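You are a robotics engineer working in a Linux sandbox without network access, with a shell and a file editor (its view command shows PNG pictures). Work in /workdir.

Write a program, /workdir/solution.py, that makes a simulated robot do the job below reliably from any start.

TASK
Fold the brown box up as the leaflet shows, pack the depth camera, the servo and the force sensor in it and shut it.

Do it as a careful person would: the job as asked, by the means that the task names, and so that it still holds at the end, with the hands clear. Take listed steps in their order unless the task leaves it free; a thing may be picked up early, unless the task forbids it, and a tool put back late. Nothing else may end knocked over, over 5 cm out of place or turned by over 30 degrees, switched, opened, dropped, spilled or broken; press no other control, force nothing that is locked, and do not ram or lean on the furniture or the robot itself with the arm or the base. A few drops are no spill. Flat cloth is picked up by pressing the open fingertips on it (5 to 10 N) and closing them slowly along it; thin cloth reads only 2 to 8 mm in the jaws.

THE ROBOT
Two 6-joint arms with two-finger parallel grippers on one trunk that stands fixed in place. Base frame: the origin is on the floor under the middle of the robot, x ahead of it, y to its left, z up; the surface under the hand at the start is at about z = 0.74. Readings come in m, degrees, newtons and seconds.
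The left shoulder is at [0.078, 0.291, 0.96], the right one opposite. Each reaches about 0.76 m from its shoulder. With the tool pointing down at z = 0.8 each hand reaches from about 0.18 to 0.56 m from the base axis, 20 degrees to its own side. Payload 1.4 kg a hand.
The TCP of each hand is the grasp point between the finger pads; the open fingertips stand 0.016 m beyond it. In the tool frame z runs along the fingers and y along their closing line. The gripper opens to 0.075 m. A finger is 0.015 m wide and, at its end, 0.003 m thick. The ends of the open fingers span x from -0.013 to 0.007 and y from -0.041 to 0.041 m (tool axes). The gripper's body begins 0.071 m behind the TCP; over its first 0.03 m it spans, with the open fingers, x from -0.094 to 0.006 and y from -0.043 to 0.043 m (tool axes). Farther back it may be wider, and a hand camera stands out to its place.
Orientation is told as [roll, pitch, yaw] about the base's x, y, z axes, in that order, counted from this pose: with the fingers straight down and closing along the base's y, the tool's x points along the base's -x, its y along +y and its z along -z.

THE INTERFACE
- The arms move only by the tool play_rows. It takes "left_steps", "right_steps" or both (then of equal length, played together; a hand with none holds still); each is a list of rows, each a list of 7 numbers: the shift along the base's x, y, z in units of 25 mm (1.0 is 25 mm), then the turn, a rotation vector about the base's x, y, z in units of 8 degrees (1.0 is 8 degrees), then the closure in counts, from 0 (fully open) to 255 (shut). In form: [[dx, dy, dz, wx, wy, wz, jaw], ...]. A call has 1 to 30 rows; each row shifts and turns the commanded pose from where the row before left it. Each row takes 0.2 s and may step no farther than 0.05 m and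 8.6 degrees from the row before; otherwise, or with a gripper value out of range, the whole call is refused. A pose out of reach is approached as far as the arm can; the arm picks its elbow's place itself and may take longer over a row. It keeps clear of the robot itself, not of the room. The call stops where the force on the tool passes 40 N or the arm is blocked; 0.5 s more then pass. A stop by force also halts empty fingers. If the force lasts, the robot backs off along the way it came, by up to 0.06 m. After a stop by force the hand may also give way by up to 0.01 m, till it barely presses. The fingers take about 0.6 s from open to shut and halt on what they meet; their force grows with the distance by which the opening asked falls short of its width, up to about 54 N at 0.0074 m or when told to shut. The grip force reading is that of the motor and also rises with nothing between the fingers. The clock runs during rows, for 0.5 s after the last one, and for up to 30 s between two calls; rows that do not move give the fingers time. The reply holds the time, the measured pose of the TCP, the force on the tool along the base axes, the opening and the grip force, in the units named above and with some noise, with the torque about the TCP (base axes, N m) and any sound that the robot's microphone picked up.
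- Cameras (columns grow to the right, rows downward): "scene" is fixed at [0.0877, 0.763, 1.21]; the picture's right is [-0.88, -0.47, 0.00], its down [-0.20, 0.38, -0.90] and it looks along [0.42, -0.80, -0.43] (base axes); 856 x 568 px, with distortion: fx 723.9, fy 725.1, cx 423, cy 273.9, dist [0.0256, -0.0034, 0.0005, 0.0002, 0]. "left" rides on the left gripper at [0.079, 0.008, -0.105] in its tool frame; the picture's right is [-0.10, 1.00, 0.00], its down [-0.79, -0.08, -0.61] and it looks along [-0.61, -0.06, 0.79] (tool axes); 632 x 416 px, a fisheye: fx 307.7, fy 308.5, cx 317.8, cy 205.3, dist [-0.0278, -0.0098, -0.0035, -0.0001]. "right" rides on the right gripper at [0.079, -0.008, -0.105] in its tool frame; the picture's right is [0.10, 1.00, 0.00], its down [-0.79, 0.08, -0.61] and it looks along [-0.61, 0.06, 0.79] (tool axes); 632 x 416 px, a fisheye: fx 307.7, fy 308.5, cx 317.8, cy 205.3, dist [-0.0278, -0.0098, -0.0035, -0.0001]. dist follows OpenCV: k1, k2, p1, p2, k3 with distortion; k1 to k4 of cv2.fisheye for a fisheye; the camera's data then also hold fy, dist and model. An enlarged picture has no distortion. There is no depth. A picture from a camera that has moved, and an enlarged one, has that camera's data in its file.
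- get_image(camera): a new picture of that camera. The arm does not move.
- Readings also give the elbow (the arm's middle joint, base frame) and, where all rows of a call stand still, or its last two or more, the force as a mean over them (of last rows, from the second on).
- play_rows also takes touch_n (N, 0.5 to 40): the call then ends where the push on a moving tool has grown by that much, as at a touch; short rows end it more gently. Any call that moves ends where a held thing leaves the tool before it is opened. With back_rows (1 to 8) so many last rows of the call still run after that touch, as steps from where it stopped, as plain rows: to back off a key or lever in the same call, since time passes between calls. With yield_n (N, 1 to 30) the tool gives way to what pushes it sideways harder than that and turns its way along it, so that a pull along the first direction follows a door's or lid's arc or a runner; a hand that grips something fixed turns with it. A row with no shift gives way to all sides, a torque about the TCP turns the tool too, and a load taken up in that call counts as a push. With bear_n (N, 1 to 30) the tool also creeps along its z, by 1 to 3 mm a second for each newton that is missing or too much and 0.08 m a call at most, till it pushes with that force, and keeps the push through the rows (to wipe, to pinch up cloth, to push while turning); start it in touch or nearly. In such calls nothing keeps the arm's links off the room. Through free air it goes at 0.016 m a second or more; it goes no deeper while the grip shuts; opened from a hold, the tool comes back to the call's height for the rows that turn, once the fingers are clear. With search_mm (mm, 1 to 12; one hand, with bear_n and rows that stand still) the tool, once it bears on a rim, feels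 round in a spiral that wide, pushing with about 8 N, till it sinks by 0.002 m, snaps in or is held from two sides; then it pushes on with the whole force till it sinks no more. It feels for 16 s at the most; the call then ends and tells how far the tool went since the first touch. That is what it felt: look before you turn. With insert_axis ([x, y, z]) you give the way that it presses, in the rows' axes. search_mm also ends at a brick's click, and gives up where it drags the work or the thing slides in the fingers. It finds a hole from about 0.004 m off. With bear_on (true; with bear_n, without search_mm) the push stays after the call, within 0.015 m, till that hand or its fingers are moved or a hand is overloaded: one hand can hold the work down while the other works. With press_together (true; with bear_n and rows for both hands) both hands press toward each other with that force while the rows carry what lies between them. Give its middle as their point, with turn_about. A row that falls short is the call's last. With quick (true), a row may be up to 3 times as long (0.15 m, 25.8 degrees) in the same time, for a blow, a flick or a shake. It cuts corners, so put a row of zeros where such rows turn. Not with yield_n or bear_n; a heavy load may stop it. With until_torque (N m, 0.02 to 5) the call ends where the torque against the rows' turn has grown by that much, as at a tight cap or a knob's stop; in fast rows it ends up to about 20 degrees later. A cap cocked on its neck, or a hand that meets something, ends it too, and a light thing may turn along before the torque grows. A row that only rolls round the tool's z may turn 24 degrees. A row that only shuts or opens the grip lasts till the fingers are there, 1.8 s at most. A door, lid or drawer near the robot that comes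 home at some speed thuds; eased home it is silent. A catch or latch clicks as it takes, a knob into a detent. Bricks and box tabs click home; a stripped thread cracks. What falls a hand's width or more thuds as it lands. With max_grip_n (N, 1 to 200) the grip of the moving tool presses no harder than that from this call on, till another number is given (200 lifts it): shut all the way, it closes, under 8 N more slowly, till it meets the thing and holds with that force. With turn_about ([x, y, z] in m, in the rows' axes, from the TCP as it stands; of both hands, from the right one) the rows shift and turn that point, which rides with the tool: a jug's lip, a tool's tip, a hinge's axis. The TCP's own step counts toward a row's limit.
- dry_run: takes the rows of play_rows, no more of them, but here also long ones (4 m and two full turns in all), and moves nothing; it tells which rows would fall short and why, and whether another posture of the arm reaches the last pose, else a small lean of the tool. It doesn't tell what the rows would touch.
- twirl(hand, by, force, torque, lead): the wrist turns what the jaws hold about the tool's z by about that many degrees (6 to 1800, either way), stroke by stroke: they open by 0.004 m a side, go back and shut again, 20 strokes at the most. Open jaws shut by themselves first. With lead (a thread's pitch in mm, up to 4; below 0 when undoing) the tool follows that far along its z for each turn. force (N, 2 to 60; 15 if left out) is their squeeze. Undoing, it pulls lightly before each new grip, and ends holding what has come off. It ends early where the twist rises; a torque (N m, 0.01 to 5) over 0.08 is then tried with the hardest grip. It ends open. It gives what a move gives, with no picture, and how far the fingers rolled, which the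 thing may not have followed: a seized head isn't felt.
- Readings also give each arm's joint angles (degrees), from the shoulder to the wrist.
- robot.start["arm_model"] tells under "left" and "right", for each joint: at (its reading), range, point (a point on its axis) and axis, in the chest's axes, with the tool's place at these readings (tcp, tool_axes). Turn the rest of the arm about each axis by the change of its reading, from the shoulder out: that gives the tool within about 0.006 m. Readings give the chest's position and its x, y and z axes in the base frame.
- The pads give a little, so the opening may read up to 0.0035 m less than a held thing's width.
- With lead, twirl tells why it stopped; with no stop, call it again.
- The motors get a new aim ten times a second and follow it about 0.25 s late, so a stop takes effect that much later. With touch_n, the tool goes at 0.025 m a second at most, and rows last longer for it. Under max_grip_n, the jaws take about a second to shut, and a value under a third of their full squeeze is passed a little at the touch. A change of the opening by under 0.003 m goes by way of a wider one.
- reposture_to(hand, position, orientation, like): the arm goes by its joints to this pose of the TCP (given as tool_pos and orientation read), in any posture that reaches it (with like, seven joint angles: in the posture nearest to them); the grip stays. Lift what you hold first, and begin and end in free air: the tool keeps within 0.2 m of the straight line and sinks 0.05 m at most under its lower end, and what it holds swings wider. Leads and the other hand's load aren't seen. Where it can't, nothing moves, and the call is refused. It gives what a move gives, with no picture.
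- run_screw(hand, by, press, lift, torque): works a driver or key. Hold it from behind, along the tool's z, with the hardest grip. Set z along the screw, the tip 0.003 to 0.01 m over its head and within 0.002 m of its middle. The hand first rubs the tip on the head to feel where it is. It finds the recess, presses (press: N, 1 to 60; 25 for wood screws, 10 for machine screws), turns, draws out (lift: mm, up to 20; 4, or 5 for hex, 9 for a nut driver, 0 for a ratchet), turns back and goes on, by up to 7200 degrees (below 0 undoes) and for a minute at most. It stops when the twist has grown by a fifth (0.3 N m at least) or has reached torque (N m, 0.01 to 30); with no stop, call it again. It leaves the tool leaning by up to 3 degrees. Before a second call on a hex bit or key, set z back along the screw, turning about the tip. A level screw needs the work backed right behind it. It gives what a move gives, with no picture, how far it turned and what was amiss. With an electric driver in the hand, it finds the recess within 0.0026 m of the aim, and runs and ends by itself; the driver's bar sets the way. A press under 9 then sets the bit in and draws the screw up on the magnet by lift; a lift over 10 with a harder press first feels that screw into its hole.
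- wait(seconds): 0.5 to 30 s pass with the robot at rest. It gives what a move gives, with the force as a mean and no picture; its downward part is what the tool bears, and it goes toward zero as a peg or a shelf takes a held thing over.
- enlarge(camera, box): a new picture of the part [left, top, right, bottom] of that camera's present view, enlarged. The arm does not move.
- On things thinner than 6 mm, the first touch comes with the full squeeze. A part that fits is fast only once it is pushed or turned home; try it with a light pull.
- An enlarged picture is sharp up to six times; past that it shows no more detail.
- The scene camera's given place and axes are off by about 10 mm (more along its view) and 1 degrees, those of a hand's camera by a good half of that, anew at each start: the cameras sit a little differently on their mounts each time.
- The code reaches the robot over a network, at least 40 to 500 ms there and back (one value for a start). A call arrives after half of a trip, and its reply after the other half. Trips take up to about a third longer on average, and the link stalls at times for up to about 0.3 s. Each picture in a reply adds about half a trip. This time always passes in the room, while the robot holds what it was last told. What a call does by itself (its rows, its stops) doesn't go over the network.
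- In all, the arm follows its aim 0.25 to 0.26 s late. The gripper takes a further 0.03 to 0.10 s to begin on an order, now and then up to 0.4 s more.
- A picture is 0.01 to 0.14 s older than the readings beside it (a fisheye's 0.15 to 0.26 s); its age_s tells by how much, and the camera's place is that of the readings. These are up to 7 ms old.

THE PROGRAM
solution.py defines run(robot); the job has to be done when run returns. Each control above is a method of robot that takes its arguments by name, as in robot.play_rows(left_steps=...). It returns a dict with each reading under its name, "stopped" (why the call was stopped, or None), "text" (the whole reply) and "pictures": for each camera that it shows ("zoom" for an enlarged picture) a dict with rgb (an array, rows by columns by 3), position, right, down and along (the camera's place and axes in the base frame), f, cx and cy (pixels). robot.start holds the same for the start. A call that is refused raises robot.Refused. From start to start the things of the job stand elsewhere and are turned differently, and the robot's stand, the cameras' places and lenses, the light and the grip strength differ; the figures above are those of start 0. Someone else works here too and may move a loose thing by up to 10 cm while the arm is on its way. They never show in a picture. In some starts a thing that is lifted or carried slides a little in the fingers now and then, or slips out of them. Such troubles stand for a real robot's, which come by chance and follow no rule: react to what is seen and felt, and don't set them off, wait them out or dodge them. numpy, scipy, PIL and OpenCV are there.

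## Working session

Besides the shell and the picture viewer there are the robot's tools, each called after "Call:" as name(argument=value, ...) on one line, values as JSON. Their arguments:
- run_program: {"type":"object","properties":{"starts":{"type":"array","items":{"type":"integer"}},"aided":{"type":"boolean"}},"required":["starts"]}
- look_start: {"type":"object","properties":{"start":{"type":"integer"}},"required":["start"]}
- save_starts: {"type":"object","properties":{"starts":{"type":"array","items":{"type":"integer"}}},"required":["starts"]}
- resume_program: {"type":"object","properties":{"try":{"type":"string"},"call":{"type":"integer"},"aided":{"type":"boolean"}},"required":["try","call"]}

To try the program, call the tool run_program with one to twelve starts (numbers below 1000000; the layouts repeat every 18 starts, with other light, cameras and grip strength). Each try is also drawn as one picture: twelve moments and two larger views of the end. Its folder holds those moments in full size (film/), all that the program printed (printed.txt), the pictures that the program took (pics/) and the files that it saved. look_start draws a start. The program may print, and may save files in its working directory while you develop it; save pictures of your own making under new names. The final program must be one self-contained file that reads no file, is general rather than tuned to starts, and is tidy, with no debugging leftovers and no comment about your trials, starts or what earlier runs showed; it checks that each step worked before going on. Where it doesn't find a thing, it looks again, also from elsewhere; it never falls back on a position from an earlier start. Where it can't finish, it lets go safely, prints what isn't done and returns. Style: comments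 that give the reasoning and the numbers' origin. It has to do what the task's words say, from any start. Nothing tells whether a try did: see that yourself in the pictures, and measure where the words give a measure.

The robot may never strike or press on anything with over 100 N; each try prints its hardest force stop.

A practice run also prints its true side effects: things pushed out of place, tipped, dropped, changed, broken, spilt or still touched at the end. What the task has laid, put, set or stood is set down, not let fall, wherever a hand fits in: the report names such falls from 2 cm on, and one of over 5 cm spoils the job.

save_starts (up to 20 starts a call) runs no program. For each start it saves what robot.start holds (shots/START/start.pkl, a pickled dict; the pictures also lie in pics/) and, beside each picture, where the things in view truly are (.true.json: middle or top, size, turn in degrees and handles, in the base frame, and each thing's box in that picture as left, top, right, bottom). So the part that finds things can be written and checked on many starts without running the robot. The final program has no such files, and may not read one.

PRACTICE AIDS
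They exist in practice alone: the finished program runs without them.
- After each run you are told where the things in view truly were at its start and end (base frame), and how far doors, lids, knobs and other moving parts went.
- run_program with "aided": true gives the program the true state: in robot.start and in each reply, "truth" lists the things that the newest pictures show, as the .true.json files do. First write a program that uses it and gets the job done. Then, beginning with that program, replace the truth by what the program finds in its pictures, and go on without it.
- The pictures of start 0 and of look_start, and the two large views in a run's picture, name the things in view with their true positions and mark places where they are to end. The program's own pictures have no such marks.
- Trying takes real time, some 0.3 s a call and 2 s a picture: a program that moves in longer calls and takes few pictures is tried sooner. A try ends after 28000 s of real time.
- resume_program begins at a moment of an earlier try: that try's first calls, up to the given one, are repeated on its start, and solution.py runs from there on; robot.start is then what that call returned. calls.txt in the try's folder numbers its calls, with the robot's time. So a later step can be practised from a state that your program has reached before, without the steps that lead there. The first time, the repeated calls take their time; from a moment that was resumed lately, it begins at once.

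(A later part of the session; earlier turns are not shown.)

```bash
cd /workdir && ./bt '068_start*' 0 700 | grep -v 151 | awk '{ if ($0 ~ /^==/) print; else { $1=""; $2=""; print } }' | cut -c1-140 | grep -v ">1[0-9][0-9]" | head -90
```

```text
== 068_start36
  [side 1] l[-1 0 45 38]: 50/2 48/6 46/14 46/13>5 46/11>11 39/0>0
  [side 1] l[-1 0 45 38]: 50/6 50/15 50/14>6 50/12>12 43/0>0
  [side 1] l[-1 0 45 38]: 50/6 50/16 50/15>5 49/14>12 49/12>18 43/0>3
  [side 1] l[-1 0 45 38]: 50/2 50/16 50/15>8 49/13>15 45/10>20 42/8>24 41/53>29 41/52>34 STOP 50/0(4)>14
  [side 1] l[-1 0 45 38]: 49/2 48/12 48/11>18 45/12>25 41/9>29 STOP 37/0(0)>14
  [side 1] l[-1 0 45 38]: 49/2 48/10 46/12 45/10>17 41/11>23 41/12>29 41/6>34 38/7>41 38/7>46 38/6(18)>51 38/6>56
  [side 1] l[-1 0 45 38]: 44/2 42/10 37/22>36 37/21>42 37/19>47 36/18>52 36/19>58 36/21>63 33/18>70 28/12>82 2/31(13)
  [side -1] l[-1 0 -45 50]: 51/5 49/5 45/12 45/11>8 39/0>0
  [side -1] l[-1 0 -45 50]: 51/5 48/6 48/21 47/16>8 46/14>16 45/12>24 40/0(17)>4
  [side -1] l[-1 0 -45 50]: 51/6 49/15 49/13>12 48/10>22 44/4(19)>26 41/5(18)>29 40/17(18)>35 40/16(16)>41 39/13(15)>47 39/14(14)>53
== 068_start37
  [side 1] l[-1 0 45 38]: 50/6 49/16 49/14>5 49/13>11 43/0>0
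  [side 1] l[-1 0 45 38]: 51/8 49/12 49/11>5 43/0>0
  [side 1] l[-1 0 45 38]: 52/10 52/18 51/17>6 51/16>12 51/14>19 50/12>24 42/0>1
  [side 1] l[-1 0 45 38]: 51/4 50/12 50/11>10 42/0>6
  [side 1] l[-1 0 45 38]: 51/4 49/9 46/15 46/14>12 46/13>18 42/10>22 41/29>27 42/29>32 42/28>37 41/28>42 41/26>48
  [side 1] l[-1 0 45 38]: 46/7 39/19>30 39/18>36 39/18>41 39/19>46 38/18>51 38/19>56 38/18>61 36/19>67 29/24>72
  [side -1] l[-1 0 -45 50]: 50/5 50/14 50/13>6 43/0>0
  [side -1] l[-1 0 -45 50]: 51/8 51/19 50/18>6 50/17>14 49/14>22 49/11(31)>29 STOP 42/0(14)>8
  [side -1] l[-1 0 -45 50]: 52/13 51/12>15 48/7>23 42/0>10
  [side -1] l[-1 0 -45 50]: 51/9 48/5 47/14 47/12>16 41/6>24 40/19>31 40/19>38 40/19>45 40/19(19)>51 40/16(17)>58 39/12(15)>65
== 068_start38
  [side 1] l[-1 0 0 32]: 50/6 48/13 48/11>5 44/9>9 41/9>13 40/22>17 40/22>22 40/22>26 40/21>30 40/21>35
  [side 1] l[-1 0 0 32]: 50/13 50/11>18 47/10>24 43/5>29 41/14>34 41/13>38 41/12>43 41/11>47 41/10>52
  [side -1] l[-1 0 -45 50]: 51/7 49/16 49/15>6 49/12>15 STOP 43/0(7)>0
  [side -1] l[-1 0 -45 50]: 51/7 48/10 46/10 46/9>7 42/7>14 42/35>20 42/34>28 42/34>34 41/34>41 39/17>48 38/12(17)>54
== 068_start39
  [side 1] l[-1 0 45 38]: 51/4(19) 48/11 46/12 46/10>5 40/0>0
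  [side 1] l[-1 0 45 38]: 51/9 51/14 50/13>5 50/12>12 43/0>0
  [side 1] l[-1 0 45 38]: 51/6 49/18 49/17>5 49/16>11 48/14>17 48/12>23 42/0>6
  [side 1] l[-1 0 45 38]: 50/5 48/14 48/13>11 48/11>18 44/5>21 41/8>26 41/28>31 41/29>36 35/0>7
  [side 1] l[-1 0 45 38]: 50/6 48/12 48/11>16 44/11>22 41/14>28 41/13>33 41/12>38 41/12>43 41/11>48 39/15(19)>43
  [side 1] l[-1 20 0 50]: 45/0 43/10 39/20>31 39/20>37 39/18>43 38/21>50 38/19>57 36/18>64 32/18>74 24/17>88 2/34(10)
  [side -1] l[1 10 -45 50]: 51/8 49/14 48/12>7 43/0>1
  [side -1] l[1 10 -45 50]: 50/4 49/10 46/9 46/8>7 39/0>0
  [side -1] l[1 10 -45 50]: 50/5 49/9 46/10 46/9>6 40/0>0
  [side -1] l[1 0 -45 50]: 51/8 49/12(19) 49/11>7 42/0>1
  [side -1] l[1 0 -45 50]: 52/13 52/10>7 48/8>15 42/0>1
  [side -1] l[1 0 -45 50]: 51/13 51/12>7 47/6>14 43/0>2
  [side -1] l[1 0 -45 50]: 50/4 50/16 49/14>8 49/12>17 44/5>21 39/0>2
== 068_start40
  [side 1] l[-1 0 0 32]: 51/9 50/18 50/18>9 49/16>15 49/14>20 48/12>26 44/3 41/10>30 41/33>35 41/32>39
  [side 1] l[-1 0 0 32]: 48/16 41/21>25 41/19>29 41/18>33 40/20>38 40/19>41 40/19>46 39/20>50 39/19>54 31/30>59 STOP
  [side -1] l[-1 0 -45 50]: 50/2(19) 49/12(19) 46/8(19) 46/8>7 40/0>0
  [side -1] l[-1 0 -45 50]: 49/2 49/13 48/10>8 43/0>0
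  [side -1] l[-1 0 -45 50]: 50/4(19) 49/15 49/13>8 48/11>17 43/0(19)>1
  [side -1] l[-1 0 -45 50]: 50/5 50/16 50/14>10 49/11>19 42/0(18)>4
  [side -1] l[-1 0 -45 50]: 50/2 49/8 47/15 47/13>12 47/12>21 42/11>26 42/11(16)>33 42/10(14)>40 38/16(15)>46 38/13(15)>52 38/12(14)>58
== 068_start41
  [side 1] l[-1 0 45 38]: 50/1 47/4 47/19 47/18>5 46/16>11 46/15>17 42/0>1
  [side 1] l[-1 0 45 38]: 52/11 51/20 51/18>7 50/16>13 50/14>20 50/12>26 43/0>7
  [side 1] l[-1 0 45 38]: 52/16 51/7>12 47/9>18 43/5>23 42/18>28 42/17>33 42/17>38 42/15>43 41/15(18)>49
  [side 1] l[-1 0 45 38]: 47/11 39/20>32 39/19>37 39/18>42 38/19>47 38/18>52 37/19>57 37/19>62 35/18(19)>69 28/27>74 STOP
  [side -1] l[-1 0 -45 50]: 50/0 47/5 46/17 46/15>8 46/14>17 45/11>25 39/0(16)>5
  [side -1] l[-1 0 -45 50]: 49/0 48/6 47/20 47/15>13 46/14>22 46/11>30 41/5(19)>34 40/20>40 40/17(14)>47 40/16(18)>52 39/14(14)>59
  [side -1] l[1 10 -45 50]: 44/10 37/18>39 36/19>46 36/18>52 36/19(31)>58 35/18(36)>65 35/20(35)>72 34/18>81 31/16(17)>90 2/31(8)
== 068_start42
  [side 1] l[-1 0 45 38]: 51/6 49/11 48/17 48/16>6 48/15>11 47/13>17 47/11>23 40/0>1
  [side 1] l[-1 0 45 38]: 50/5 49/11 46/12 46/11>9 43/12>15 43/12>20 43/10>26 41/49>31 41/22>36 41/40>41 38/6>47
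  [side 1] l[-1 0 45 38]: 46/5 40/18>28 40/20>33 40/18>38 40/20>43 39/18>48 39/19>53 38/20>58 38/18(18)>63 32/25>68
  [side -1] l[-1 0 -45 50]: 50/2 49/12 48/11>7 45/9>14 40/0>0
  [side -1] l[1 10 -45 50]: 51/12 51/18 51/17>6 50/14>15 50/11>23 42/0>1
  [side -1] l[1 0 -45 50]: 52/12 50/14 50/13>10 43/0>4
  [side -1] l[1 0 -45 50]: 50/5 49/11 48/14 47/12>10 42/11>17 42/15>24 42/15>30 42/15>36 42/14>43 42/13>50 41/13>56
== 068_start44
  [side 1] l[-1 0 45 38]: 50/2(18) 48/14(18) 48/13>5 48/11>11 44/7>15 39/0>0
  [side 1] l[-1 0 45 38]: 50/5 49/16 49/15>5 49/14>12 48/12>18 42/0>2
  [side 1] l[-1 0 45 38]: 50/2(19) 49/16(19) 49/15>7 49/14>13 48/11>19 43/0>4
  [side 1] l[-1 0 45 38]: 50/2 48/6 46/18 46/17>9 46/15>15 45/14>20 45/12>26 41/5>28 41/23>34 41/23>39 41/22(18)>44
  [side 1] l[-1 0 45 38]: 47/5 45/16>25 41/17>31 41/18>36 40/18>40 40/18>45 40/18>51 40/18>56 39/17(18)>60 32/28>65 STOP
  [side -1] l[-1 0 -45 50]: 50/1 48/1 47/16 46/14(19)>8 46/12>16 39/0(17)>0
  [side -1] l[-1 0 -45 50]: 49/1 48/10 46/10 46/8>9 39/0>0
  [side -1] l[-1 0 -45 50]: 50/2 48/15 48/13>8 43/0>3
  [side -1] l[1 0 -45 50]: 51/4 48/10 45/7 44/17 44/16>10 44/13>17 44/12>24 44/10>31 40/17>37 40/17>44 40/18>50 40/18>57
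== 068_start45
  [side 1] l[-1 0 45 32]: 51/5 49/14 49/13>4 49/12>10 42/0>0
  [side 1] l[-1 0 45 32]: 51/3(19) 48/11(19) 46/9(19) 46/8>4 42/10>8 42/28>12 41/28>17 41/34>21 42/34>26 42/34>30 41/32>34
  [side 1] l[-1 0 0 32]: 50/6 48/12 46/11 45/10>16 41/12>22 41/11>27 41/11>32 41/10>36 40/23>41 40/22>46 40/20>50
  [side 1] l[-1 0 0 32]: 45/7 38/19>32 38/19>37 38/18>41 38/20>46 38/20>49 37/18>54 36/19>59 36/17>62 25/28>72
  [side -1] l[-1 0 -45 50]: 50/3 48/6 44/2 44/14 43/11>6 36/0>0
  [side -1] l[-1 0 -45 50]: 51/11 49/12 49/10>8 43/0>0
  [side -1] l[-1 0 -45 50]: 50/3 48/8 46/13 46/11>7 39/0>0
  [side -1] l[-1 0 -45 50]: 51/9 49/16 48/14>7 48/12>15 42/0>0
  [side -1] l[-1 0 -45 50]: 50/4 48/11 45/9 45/8>6 42/9>13 42/34>20 41/33>27 41/34>34 41/33>40 41/32(18)>46 38/16>53
== 068_start47
  [side 1] r[-1 10 45 50]: 50/4 48/9 46/14 46/13>6 46/11>14 40/0>0
  [side 1] r[-1 10 45 50]: 49/2 47/4 45/10 45/9>6 43/15>14 43/14>22 43/12>28 42/15(18)>35 41/13(15)>42 41/12(17)>47 41/6(15)>54
  [side -1] r[1 10 0 32]: 50/6 48/10 46/18 46/17>4 46/16>9 46/15>14 46/14>19 46/12>24 39/0(19)>3
  [side -1] r[-1 0 -45 38]: 51/4 49/16 49/14>10 48/13>16 44/6>21 41/23>26 41/23>31 42/22>36 42/21>41 42/18(17)>47
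```

```bash
cd /workdir && cat x/5.py | head -30; awk '/SQUARE_SIDE .side -1/{f++} f==2{print}' runs/068_start47/log.txt | grep -v "travel\|settle" | cut -c1-150 | head; awk '/SQUARE_SIDE .side -1/{f++} f==1{print}' runs/068_start47/log.txt | grep -v "travel\|settle" | cut -c1-150 | head; grep -n "be+=" runs/068_start37/log.txt | awk -F: '{print $2 $3}' | awk '$1>800 && $1<1960' | cut -c1-150 | head -8; grep -h PLACE runs/068_*/log.txt
```

```text
def wedge(self, name, mode):
    log('BITE', name, mode); save(self)
    length, start, inside = PANELS[name].length, -3.5, 4

    def width():
        return inside + length * cosd(self.angle(name)) + 1.5 * sind(self.angle(name))

    def press(by):
        return np.interp(self.angle(name) + by, [25, 55], [24, 12])

    def plan(box, camera, pitch, along, roll):
        crease, low = Crease(box, name), 1.5 + 6 * sind(abs(pitch))
        return [tip_aim(crease.point(-inside, up, along), facing(crease.out, camera, -by, pitch), gap, -crease.out, -force * Z)
                for up, by, gap, force in ((max(25, 12 + length * sind(crease.angle)), start, width() + 10, 0),
                                           (low, start, width() + 10, 24), (low, roll, width(), press(roll)))]

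    room = 45 if name[0] == 'side' else 18
    options = [(cost + 0.02 * abs(along) + (self.angle(name) < 8) * max(0, abs(stance[1]) - 8) + 0.6 * (50 - roll), arm, (*stance, along, roll))
               for cost, arm, stance in stances(self.arms) for along in {0, room, -room} for roll in (50, 44, 38, 32)]
    action, (_, down, _) = self.alone(plan, options, carried_by(name))
    arm, crease, before, roll = action.arm, Crease(self.box, name), self.angle(name), action.settings[3]
    self.bear(arm, down)
    landed = arm.pose()[1]

    def pinning(by, gap, force):
        return arm.boosted(tip_aim(arm.tip(-crease.out), turn(crease.axis, by - start) @ landed, gap, -crease.out,
                                   -force * (Z + np.interp(by, [start, 8, 30], [0, 0.12, 0]) * crease.out)))

    want = np.interp(before, [0, 20], [15, 22])
    for gap in width() - np.array([1, 4, 7, 10]):
 821 SQUARE_SIDE [side -1]
 821   use square_side right [1 10] [2.5 37.6 81.5] 0s
 824   look 74 R 193/195 [415 -64 2] [2 8 1] 
 830    . square_side r [-67 -35 33] [-4 -2 2] g 50.2 0 s-=90
 832    . square_side r [-84 -34 65] [0 -1 -3] g 50.3 0 s-=73
 833   look 75 R 191/196 [415 -64 2] [2 8 1]  s-=72/73
 785 SQUARE_SIDE [side -1]
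 785   use square_side right [1 10] [2.5 37.6 81.5] 0s
 791   use hold_down left [[lid 0 140] 45 0] [1.4 21.4 31.6] 0s
 793    . ease_off l [-3 139 26] [1 -0 -2] g 0.1 6 
 796   look 71 L 170/171 [413 -68 1] [-0 4 0] 
 803    . bear l [-0 140 5] [0 0 2] g 0.1 6 
 804    . bear l [0 139 2] [-0 1 2] g 0.1 7 
 805    . bear l [0 140 1] [-5 3 6] g 0.1 7 
 806    . bear l [0 140 -1] [-2 3 15] g 0.1 7 
 807    . bear l [-1 141 -2] [-2 1 22] g 0.1 7 
 806    . push_ear r [33 57 61] [2 2 -2] g 36.2 0 be+=88
 807   look 73 R 137/143 [402 66 -180] [-18 -3 0]  s+=80/78 be+=86/88
1398    . travel r [104 208 22] [2 1 -2] g 50.6 0 be+=70
1399   look 119 R 102/105 [407 63 -178] [-18 -3 -0]  be+=86/70!
1430   look 121 R 119/125,111/114 [404 64 -177] [-20 -2 0]  be+=86/71! w+=11/10
1435   look 122 R 87/88 [404 64 -177] [-20 -2 0]  be+=86/71!
1472   look 124 R 121/128,112/116 [403 63 -176] [-20 -3 0]  be+=85/71! w+=27/27
1476   look 125 R 82/82 [403 64 -176] [-20 -2 0]  be+=85/71!
 154 PLACE [410 70 -180] edge [100 0] 284
 195 PLACE [410 70 -180] edge [100 1.7] 185.7
 158 PLACE [410 70 -180] edge [100 0] 288
 145 PLACE [400 70 -170.8] edge [100 1.7] 193.7
 151 PLACE [410 70 -180] edge [100 -1.7] 226.2
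 176 PLACE [410 70 -180] edge [100 0] 280
  97 PLACE [410 70 -180] edge [100 1.7] 145.6
 197 PLACE [430 130 -166.3] edge [71.9 69.5] 191.1
 144 PLACE [410 70 180] edge [100 0] 232
 154 PLACE [410 -70 0] edge [100 1.7] 193.6
 229 PLACE [410 70 180] edge [100 1.7] 149.7
 176 PLACE [410 70 -180] edge [100 -1.7] 286.1
```

```bash
cd /workdir && V=1 FROM=1384 TO=1400 ./lg 068_start37 20 150; ./lg 068_start47 200 150 | grep -n "s-=" | sed -n 1,22p | cut -c1-140;  V=1 FROM=1745 TO=1850 ./lg 068_start39 60 150 | grep -v "tour\|bear\|thing" | head -30
```

```text
068_start37/log.txt
1384    . bear l [1 -69 46] [3 -1 14] g 0 38 
1386    . ease_off l [-4 -67 72] [1 -1 -3] g 0 38 
1387   look 118 L 78/82 [412 67 -178] [-16 -1 0] 
1387 STAGE wings 1387.1
1387 BITE [wing 1] None
1387   use bite right [-1 0 -18 38] [8.3 7 26.2] 1s
1392    . travel l [142 -360 223] [3 2 2] g 0 37 
1395    . ease_off r [5 40 22] [0 0 -3] g 0.1 38 
1398    . travel r [104 208 22] [2 1 -2] g 50.6 0 be+=70
1399   look 119 R 102/105 [407 63 -178] [-18 -3 -0]  be+=86/70!
1400    . settle r [109 210 23] [2 2 -2] g 50.6 0 
69: 331   look 38 R 185/195,174/180 [427 -74 2] [2 7 0]  s-=4/5
75: 376   look 41 R 136/144,133/139 [430 -75 4] [2 6 1]  s-=23/23
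81: 421   look 44 R 144/180,126/136 [437 -75 5] [1 6 1]  s-=43/43 fe-=-0/0 be-=1/0
87: 464   look 47 R 147/152,108/108 [442 -75 5] [2 6 0]  s-=79/79 fe-=-1/-1 be-=0/-1
93: 512   look 50 R 159/169,107/107 [443 -76 6] [1 6 1]  s-=83/84 fe-=0/1 be-=0/1
104: 576   look 55 L 116/119 [447 -78 4] [1 6 0]  s-=63/62 be-=84/85
116: 660   look 61 L 119/121 [412 -68 1] [3 5 1]  s-=63/62 be-=91/91
128: 753   look 67 R 126/126 [416 -66 1] [3 6 0]  s-=71/70 fe-=87/88
140: 821   look 73 R 188/193 [415 -64 2] [2 8 1]  s-=73/73
144: 833   look 75 R 191/196 [415 -64 2] [2 8 1]  s-=72/73
148: 845   look 77 R 190/196 [415 -64 2] [2 8 1]  s-=72/73
152: 856   look 79 R 191/197 [415 -64 2] [2 8 1]  s-=73/73
068_start39/log.txt
1745   use look_across right [-90 0] [0.1 23.5 48.1] 0s
1748    . travel r [1 185 75] [-4 -2 0] g 74.9 0 
1749   look 127 R 129/136,106/116 [390 65 -162] [-12 -4 0]  w+=91/92
1749 BITE [wing -1] None
1749 TROUBLE bite OutOfReach('no posture reaches the work') [alone choose]
1749 RECOVER
1761    . travel r [281 415 224] [3 -2 2] g 74.9 0 
1787   look 128 L 282/289,196/210,249/271,210/225,83/83,21/26,260/267,325/339 [392 64 -162] [-10 -5 -0]  be+=85/85 w+=92/92 be-=87/87
1787 DRAG
1787   use drag left [0 15] [0 32.1 21.7] 0s
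1787   use drag right [0 15] [0 30.3 50.3] 0s
1805    . travel l [35 -382 219] [2 2 2] g 74.9 0 
1809    . travel r [1 181 56] [-1 -0 2] g 39.6 0 
1815    . travel l [9 -3 49] [-3 2 2] g 0.2 44 
1817   look 136 L 159/179 [391 65 -162] [-11 -4 -0] 
1829    . drag l [8 -5 1] [-7 -4 25] g 0.2 44 r [4 180 -1] [4 -1 14] g 0 44 
1830    . drag l [7 -5 2] [-5 -6 19] g 0.2 44 r [6 180 -2] [7 -1 15] g 0 44 
1831    . drag l [6 -5 2] [-7 -6 16] g 0.2 44 r [7 179 -3] [9 -0 15] g 0 44 
1832    . drag l [-0 -5 3] [-7 0 14] g 0.2 43 r [8 179 -3] [8 -0 18] g 0 44 
1834    . drag l [-6 -6 3] [-5 -4 11] g 0.2 44 r [8 179 -2] [9 -2 15] g 0 44 
1835    . drag l [-10 -7 3] [-8 -2 12] g 0.2 44 r [14 177 -2] [7 -1 14] g 0 44 
1836    . drag l [-9 -7 2] [-9 -0 16] g 0.2 44 r [19 175 -2] [10 -0 15] g 0 45 
1837    . drag l [-9 -7 2] [-7 1 15] g 0.2 44 r [21 174 -2] [10 0 14] g 0 44 
1838    . drag l [-9 -6 2] [-2 -1 17] g 0.2 44 r [22 173 -3] [8 -2 14] g 0 44 
1839    . drag l [-9 -6 2] [-5 2 16] g 0.2 44 r [22 173 -3] [10 -2 17] g 0 44 
1842    . drag l [-4 -8 55] [0 -2 -2] g 0.2 44 r [19 173 55] [1 0 -3] g 0 44 
1843   look 137 L 166/173 [391 66 -163] [-11 -4 -1] 
1843   look 138 R 204/220 [390 67 -163] [-12 -3 -1] 
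1843 BITE [wing -1] None
```

```bash
cd /workdir && for s in 41 42 44 47 36 38; do awk '/PUSH_EAR .back ear -1/{f++} f==1{print} f==1&&/push_ear [rl] \[.*g /{n++} n==3&&/look/{exit}' runs/068_start$s/log.txt | grep "use push\|push_ear [rl] \[\|look" | tail -5| cut -c1-150; grep -A1 "PUSH_EAR .back ear -1" runs/068_start$s/log.txt | grep use; echo; done
```

```text
 750   look 59 R 111/124 [432 53 -177] [-6 -1 1] 
 755    . push_ear r [-97 116 8] [-0 0 3] g 36.1 0 
 764    . push_ear r [-45 66 6] [-8 -13 15] g 36.2 2 s-=86 be-=113
 772    . push_ear r [-42 78 57] [0 1 -3] g 36.1 0 s-=76 be-=65
 773   look 60 R 157/162 [433 53 -178] [-4 -2 0]  s-=75/76 be-=63/65
 745   use push_ear right [-20 12] [5.1 13.2 39.1] 1s
 773   use push_ear right [-20 6] [3.3 16.2 48.2] 0s

 731   look 63 R 97/123 [408 78 -178] [-5 -0 0] 
 737    . push_ear r [-99 114 12] [-1 -0 3] g 35.7 0 
 745    . push_ear r [-42 68 5] [-8 -13 15] g 36.2 2 be-=105
 753    . push_ear r [-42 78 56] [-0 1 -2] g 35.9 0 s-=77 be-=60
 754   look 64 R 138/142 [408 79 -178] [-5 1 0]  s-=75/77 be-=59/60
 706   use push_ear right [-20 12] [5.1 13 37.6] 1s
 754   use push_ear right [-20 6] [3.3 13.3 47.8] 0s

 826   look 71 R 118/141 [456 136 -162] [0 -0 0] 
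 830    . push_ear r [-96 109 9] [-9 -7 12] g 35.9 0 
 841    . push_ear r [-84 61 13] [-0 -11 10] g 35.7 0 s-=93 be-=56
 849    . push_ear r [-44 75 43] [1 0 -3] g 35.9 0 s-=85 be-=31
 851   look 72 R 99/103 [456 146 -159] [-1 -1 0]  s-=83/85 be-=33/31
 821   use push_ear right [0 28] [11.6 7.5 10.1] 1s
 891   use push_ear right [-10 20] [7 15.3 24.4] 1s
 944   use push_ear right [-10 12] [6.5 8.9 38.9] 1s

 555   look 54 L 152/162 [444 -78 6] [3 5 1] 
 556    . push_ear l [-120 101 14] [-0 -1 3] g 36.2 0 s-=32 be-=-2
 567    . push_ear l [-49 26 8] [2 -1 1] g 36.1 0 s-=66 be-=145
 575    . push_ear l [-31 57 57] [-0 -0 -2] g 36.1 0 be-=85
 576   look 55 L 116/119 [447 -78 4] [1 6 0]  s-=63/62 be-=84/85
 550   use push_ear left [40 0] [1.8 11.5 45.5] 0s
 617   use push_ear left [30 0] [1 14.1 51.5] 0s

 877   look 68 R 106/126 [423 65 -175] [7 1 0] 
 884    . push_ear r [-97 117 8] [-0 -1 2] g 36 0 
 891    . push_ear r [-53 51 8] [-6 -7 7] g 35.9 0 s-=82 be-=143
 899    . push_ear r [-42 78 56] [0 0 -3] g 36.1 0 s-=78 be-=84
 900   look 69 R 155/160 [423 64 -175] [8 -1 -0]  s-=78/78 be-=83/84
 872   use push_ear right [-20 12] [5.1 14.5 38.1] 1s
 900   use push_ear right [-20 0] [1.5 12.7 54] 0s

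 669   look 58 R 111/129 [397 60 -177] [-0 -2 -0] 
 673    . push_ear r [-94 118 9] [-0 -0 2] g 36.1 0 
 679    . push_ear r [-58 42 11] [-6 -4 2] g 36.1 0 s-=74 be-=152
 687    . push_ear r [-42 78 57] [1 -0 -2] g 36.1 0 be-=89
 688   look 59 R 155/172 [399 59 -178] [2 -3 -1]  s-=75/74 be-=88/89
 665   use push_ear right [-20 6] [3.3 15.6 45.5] 0s
```

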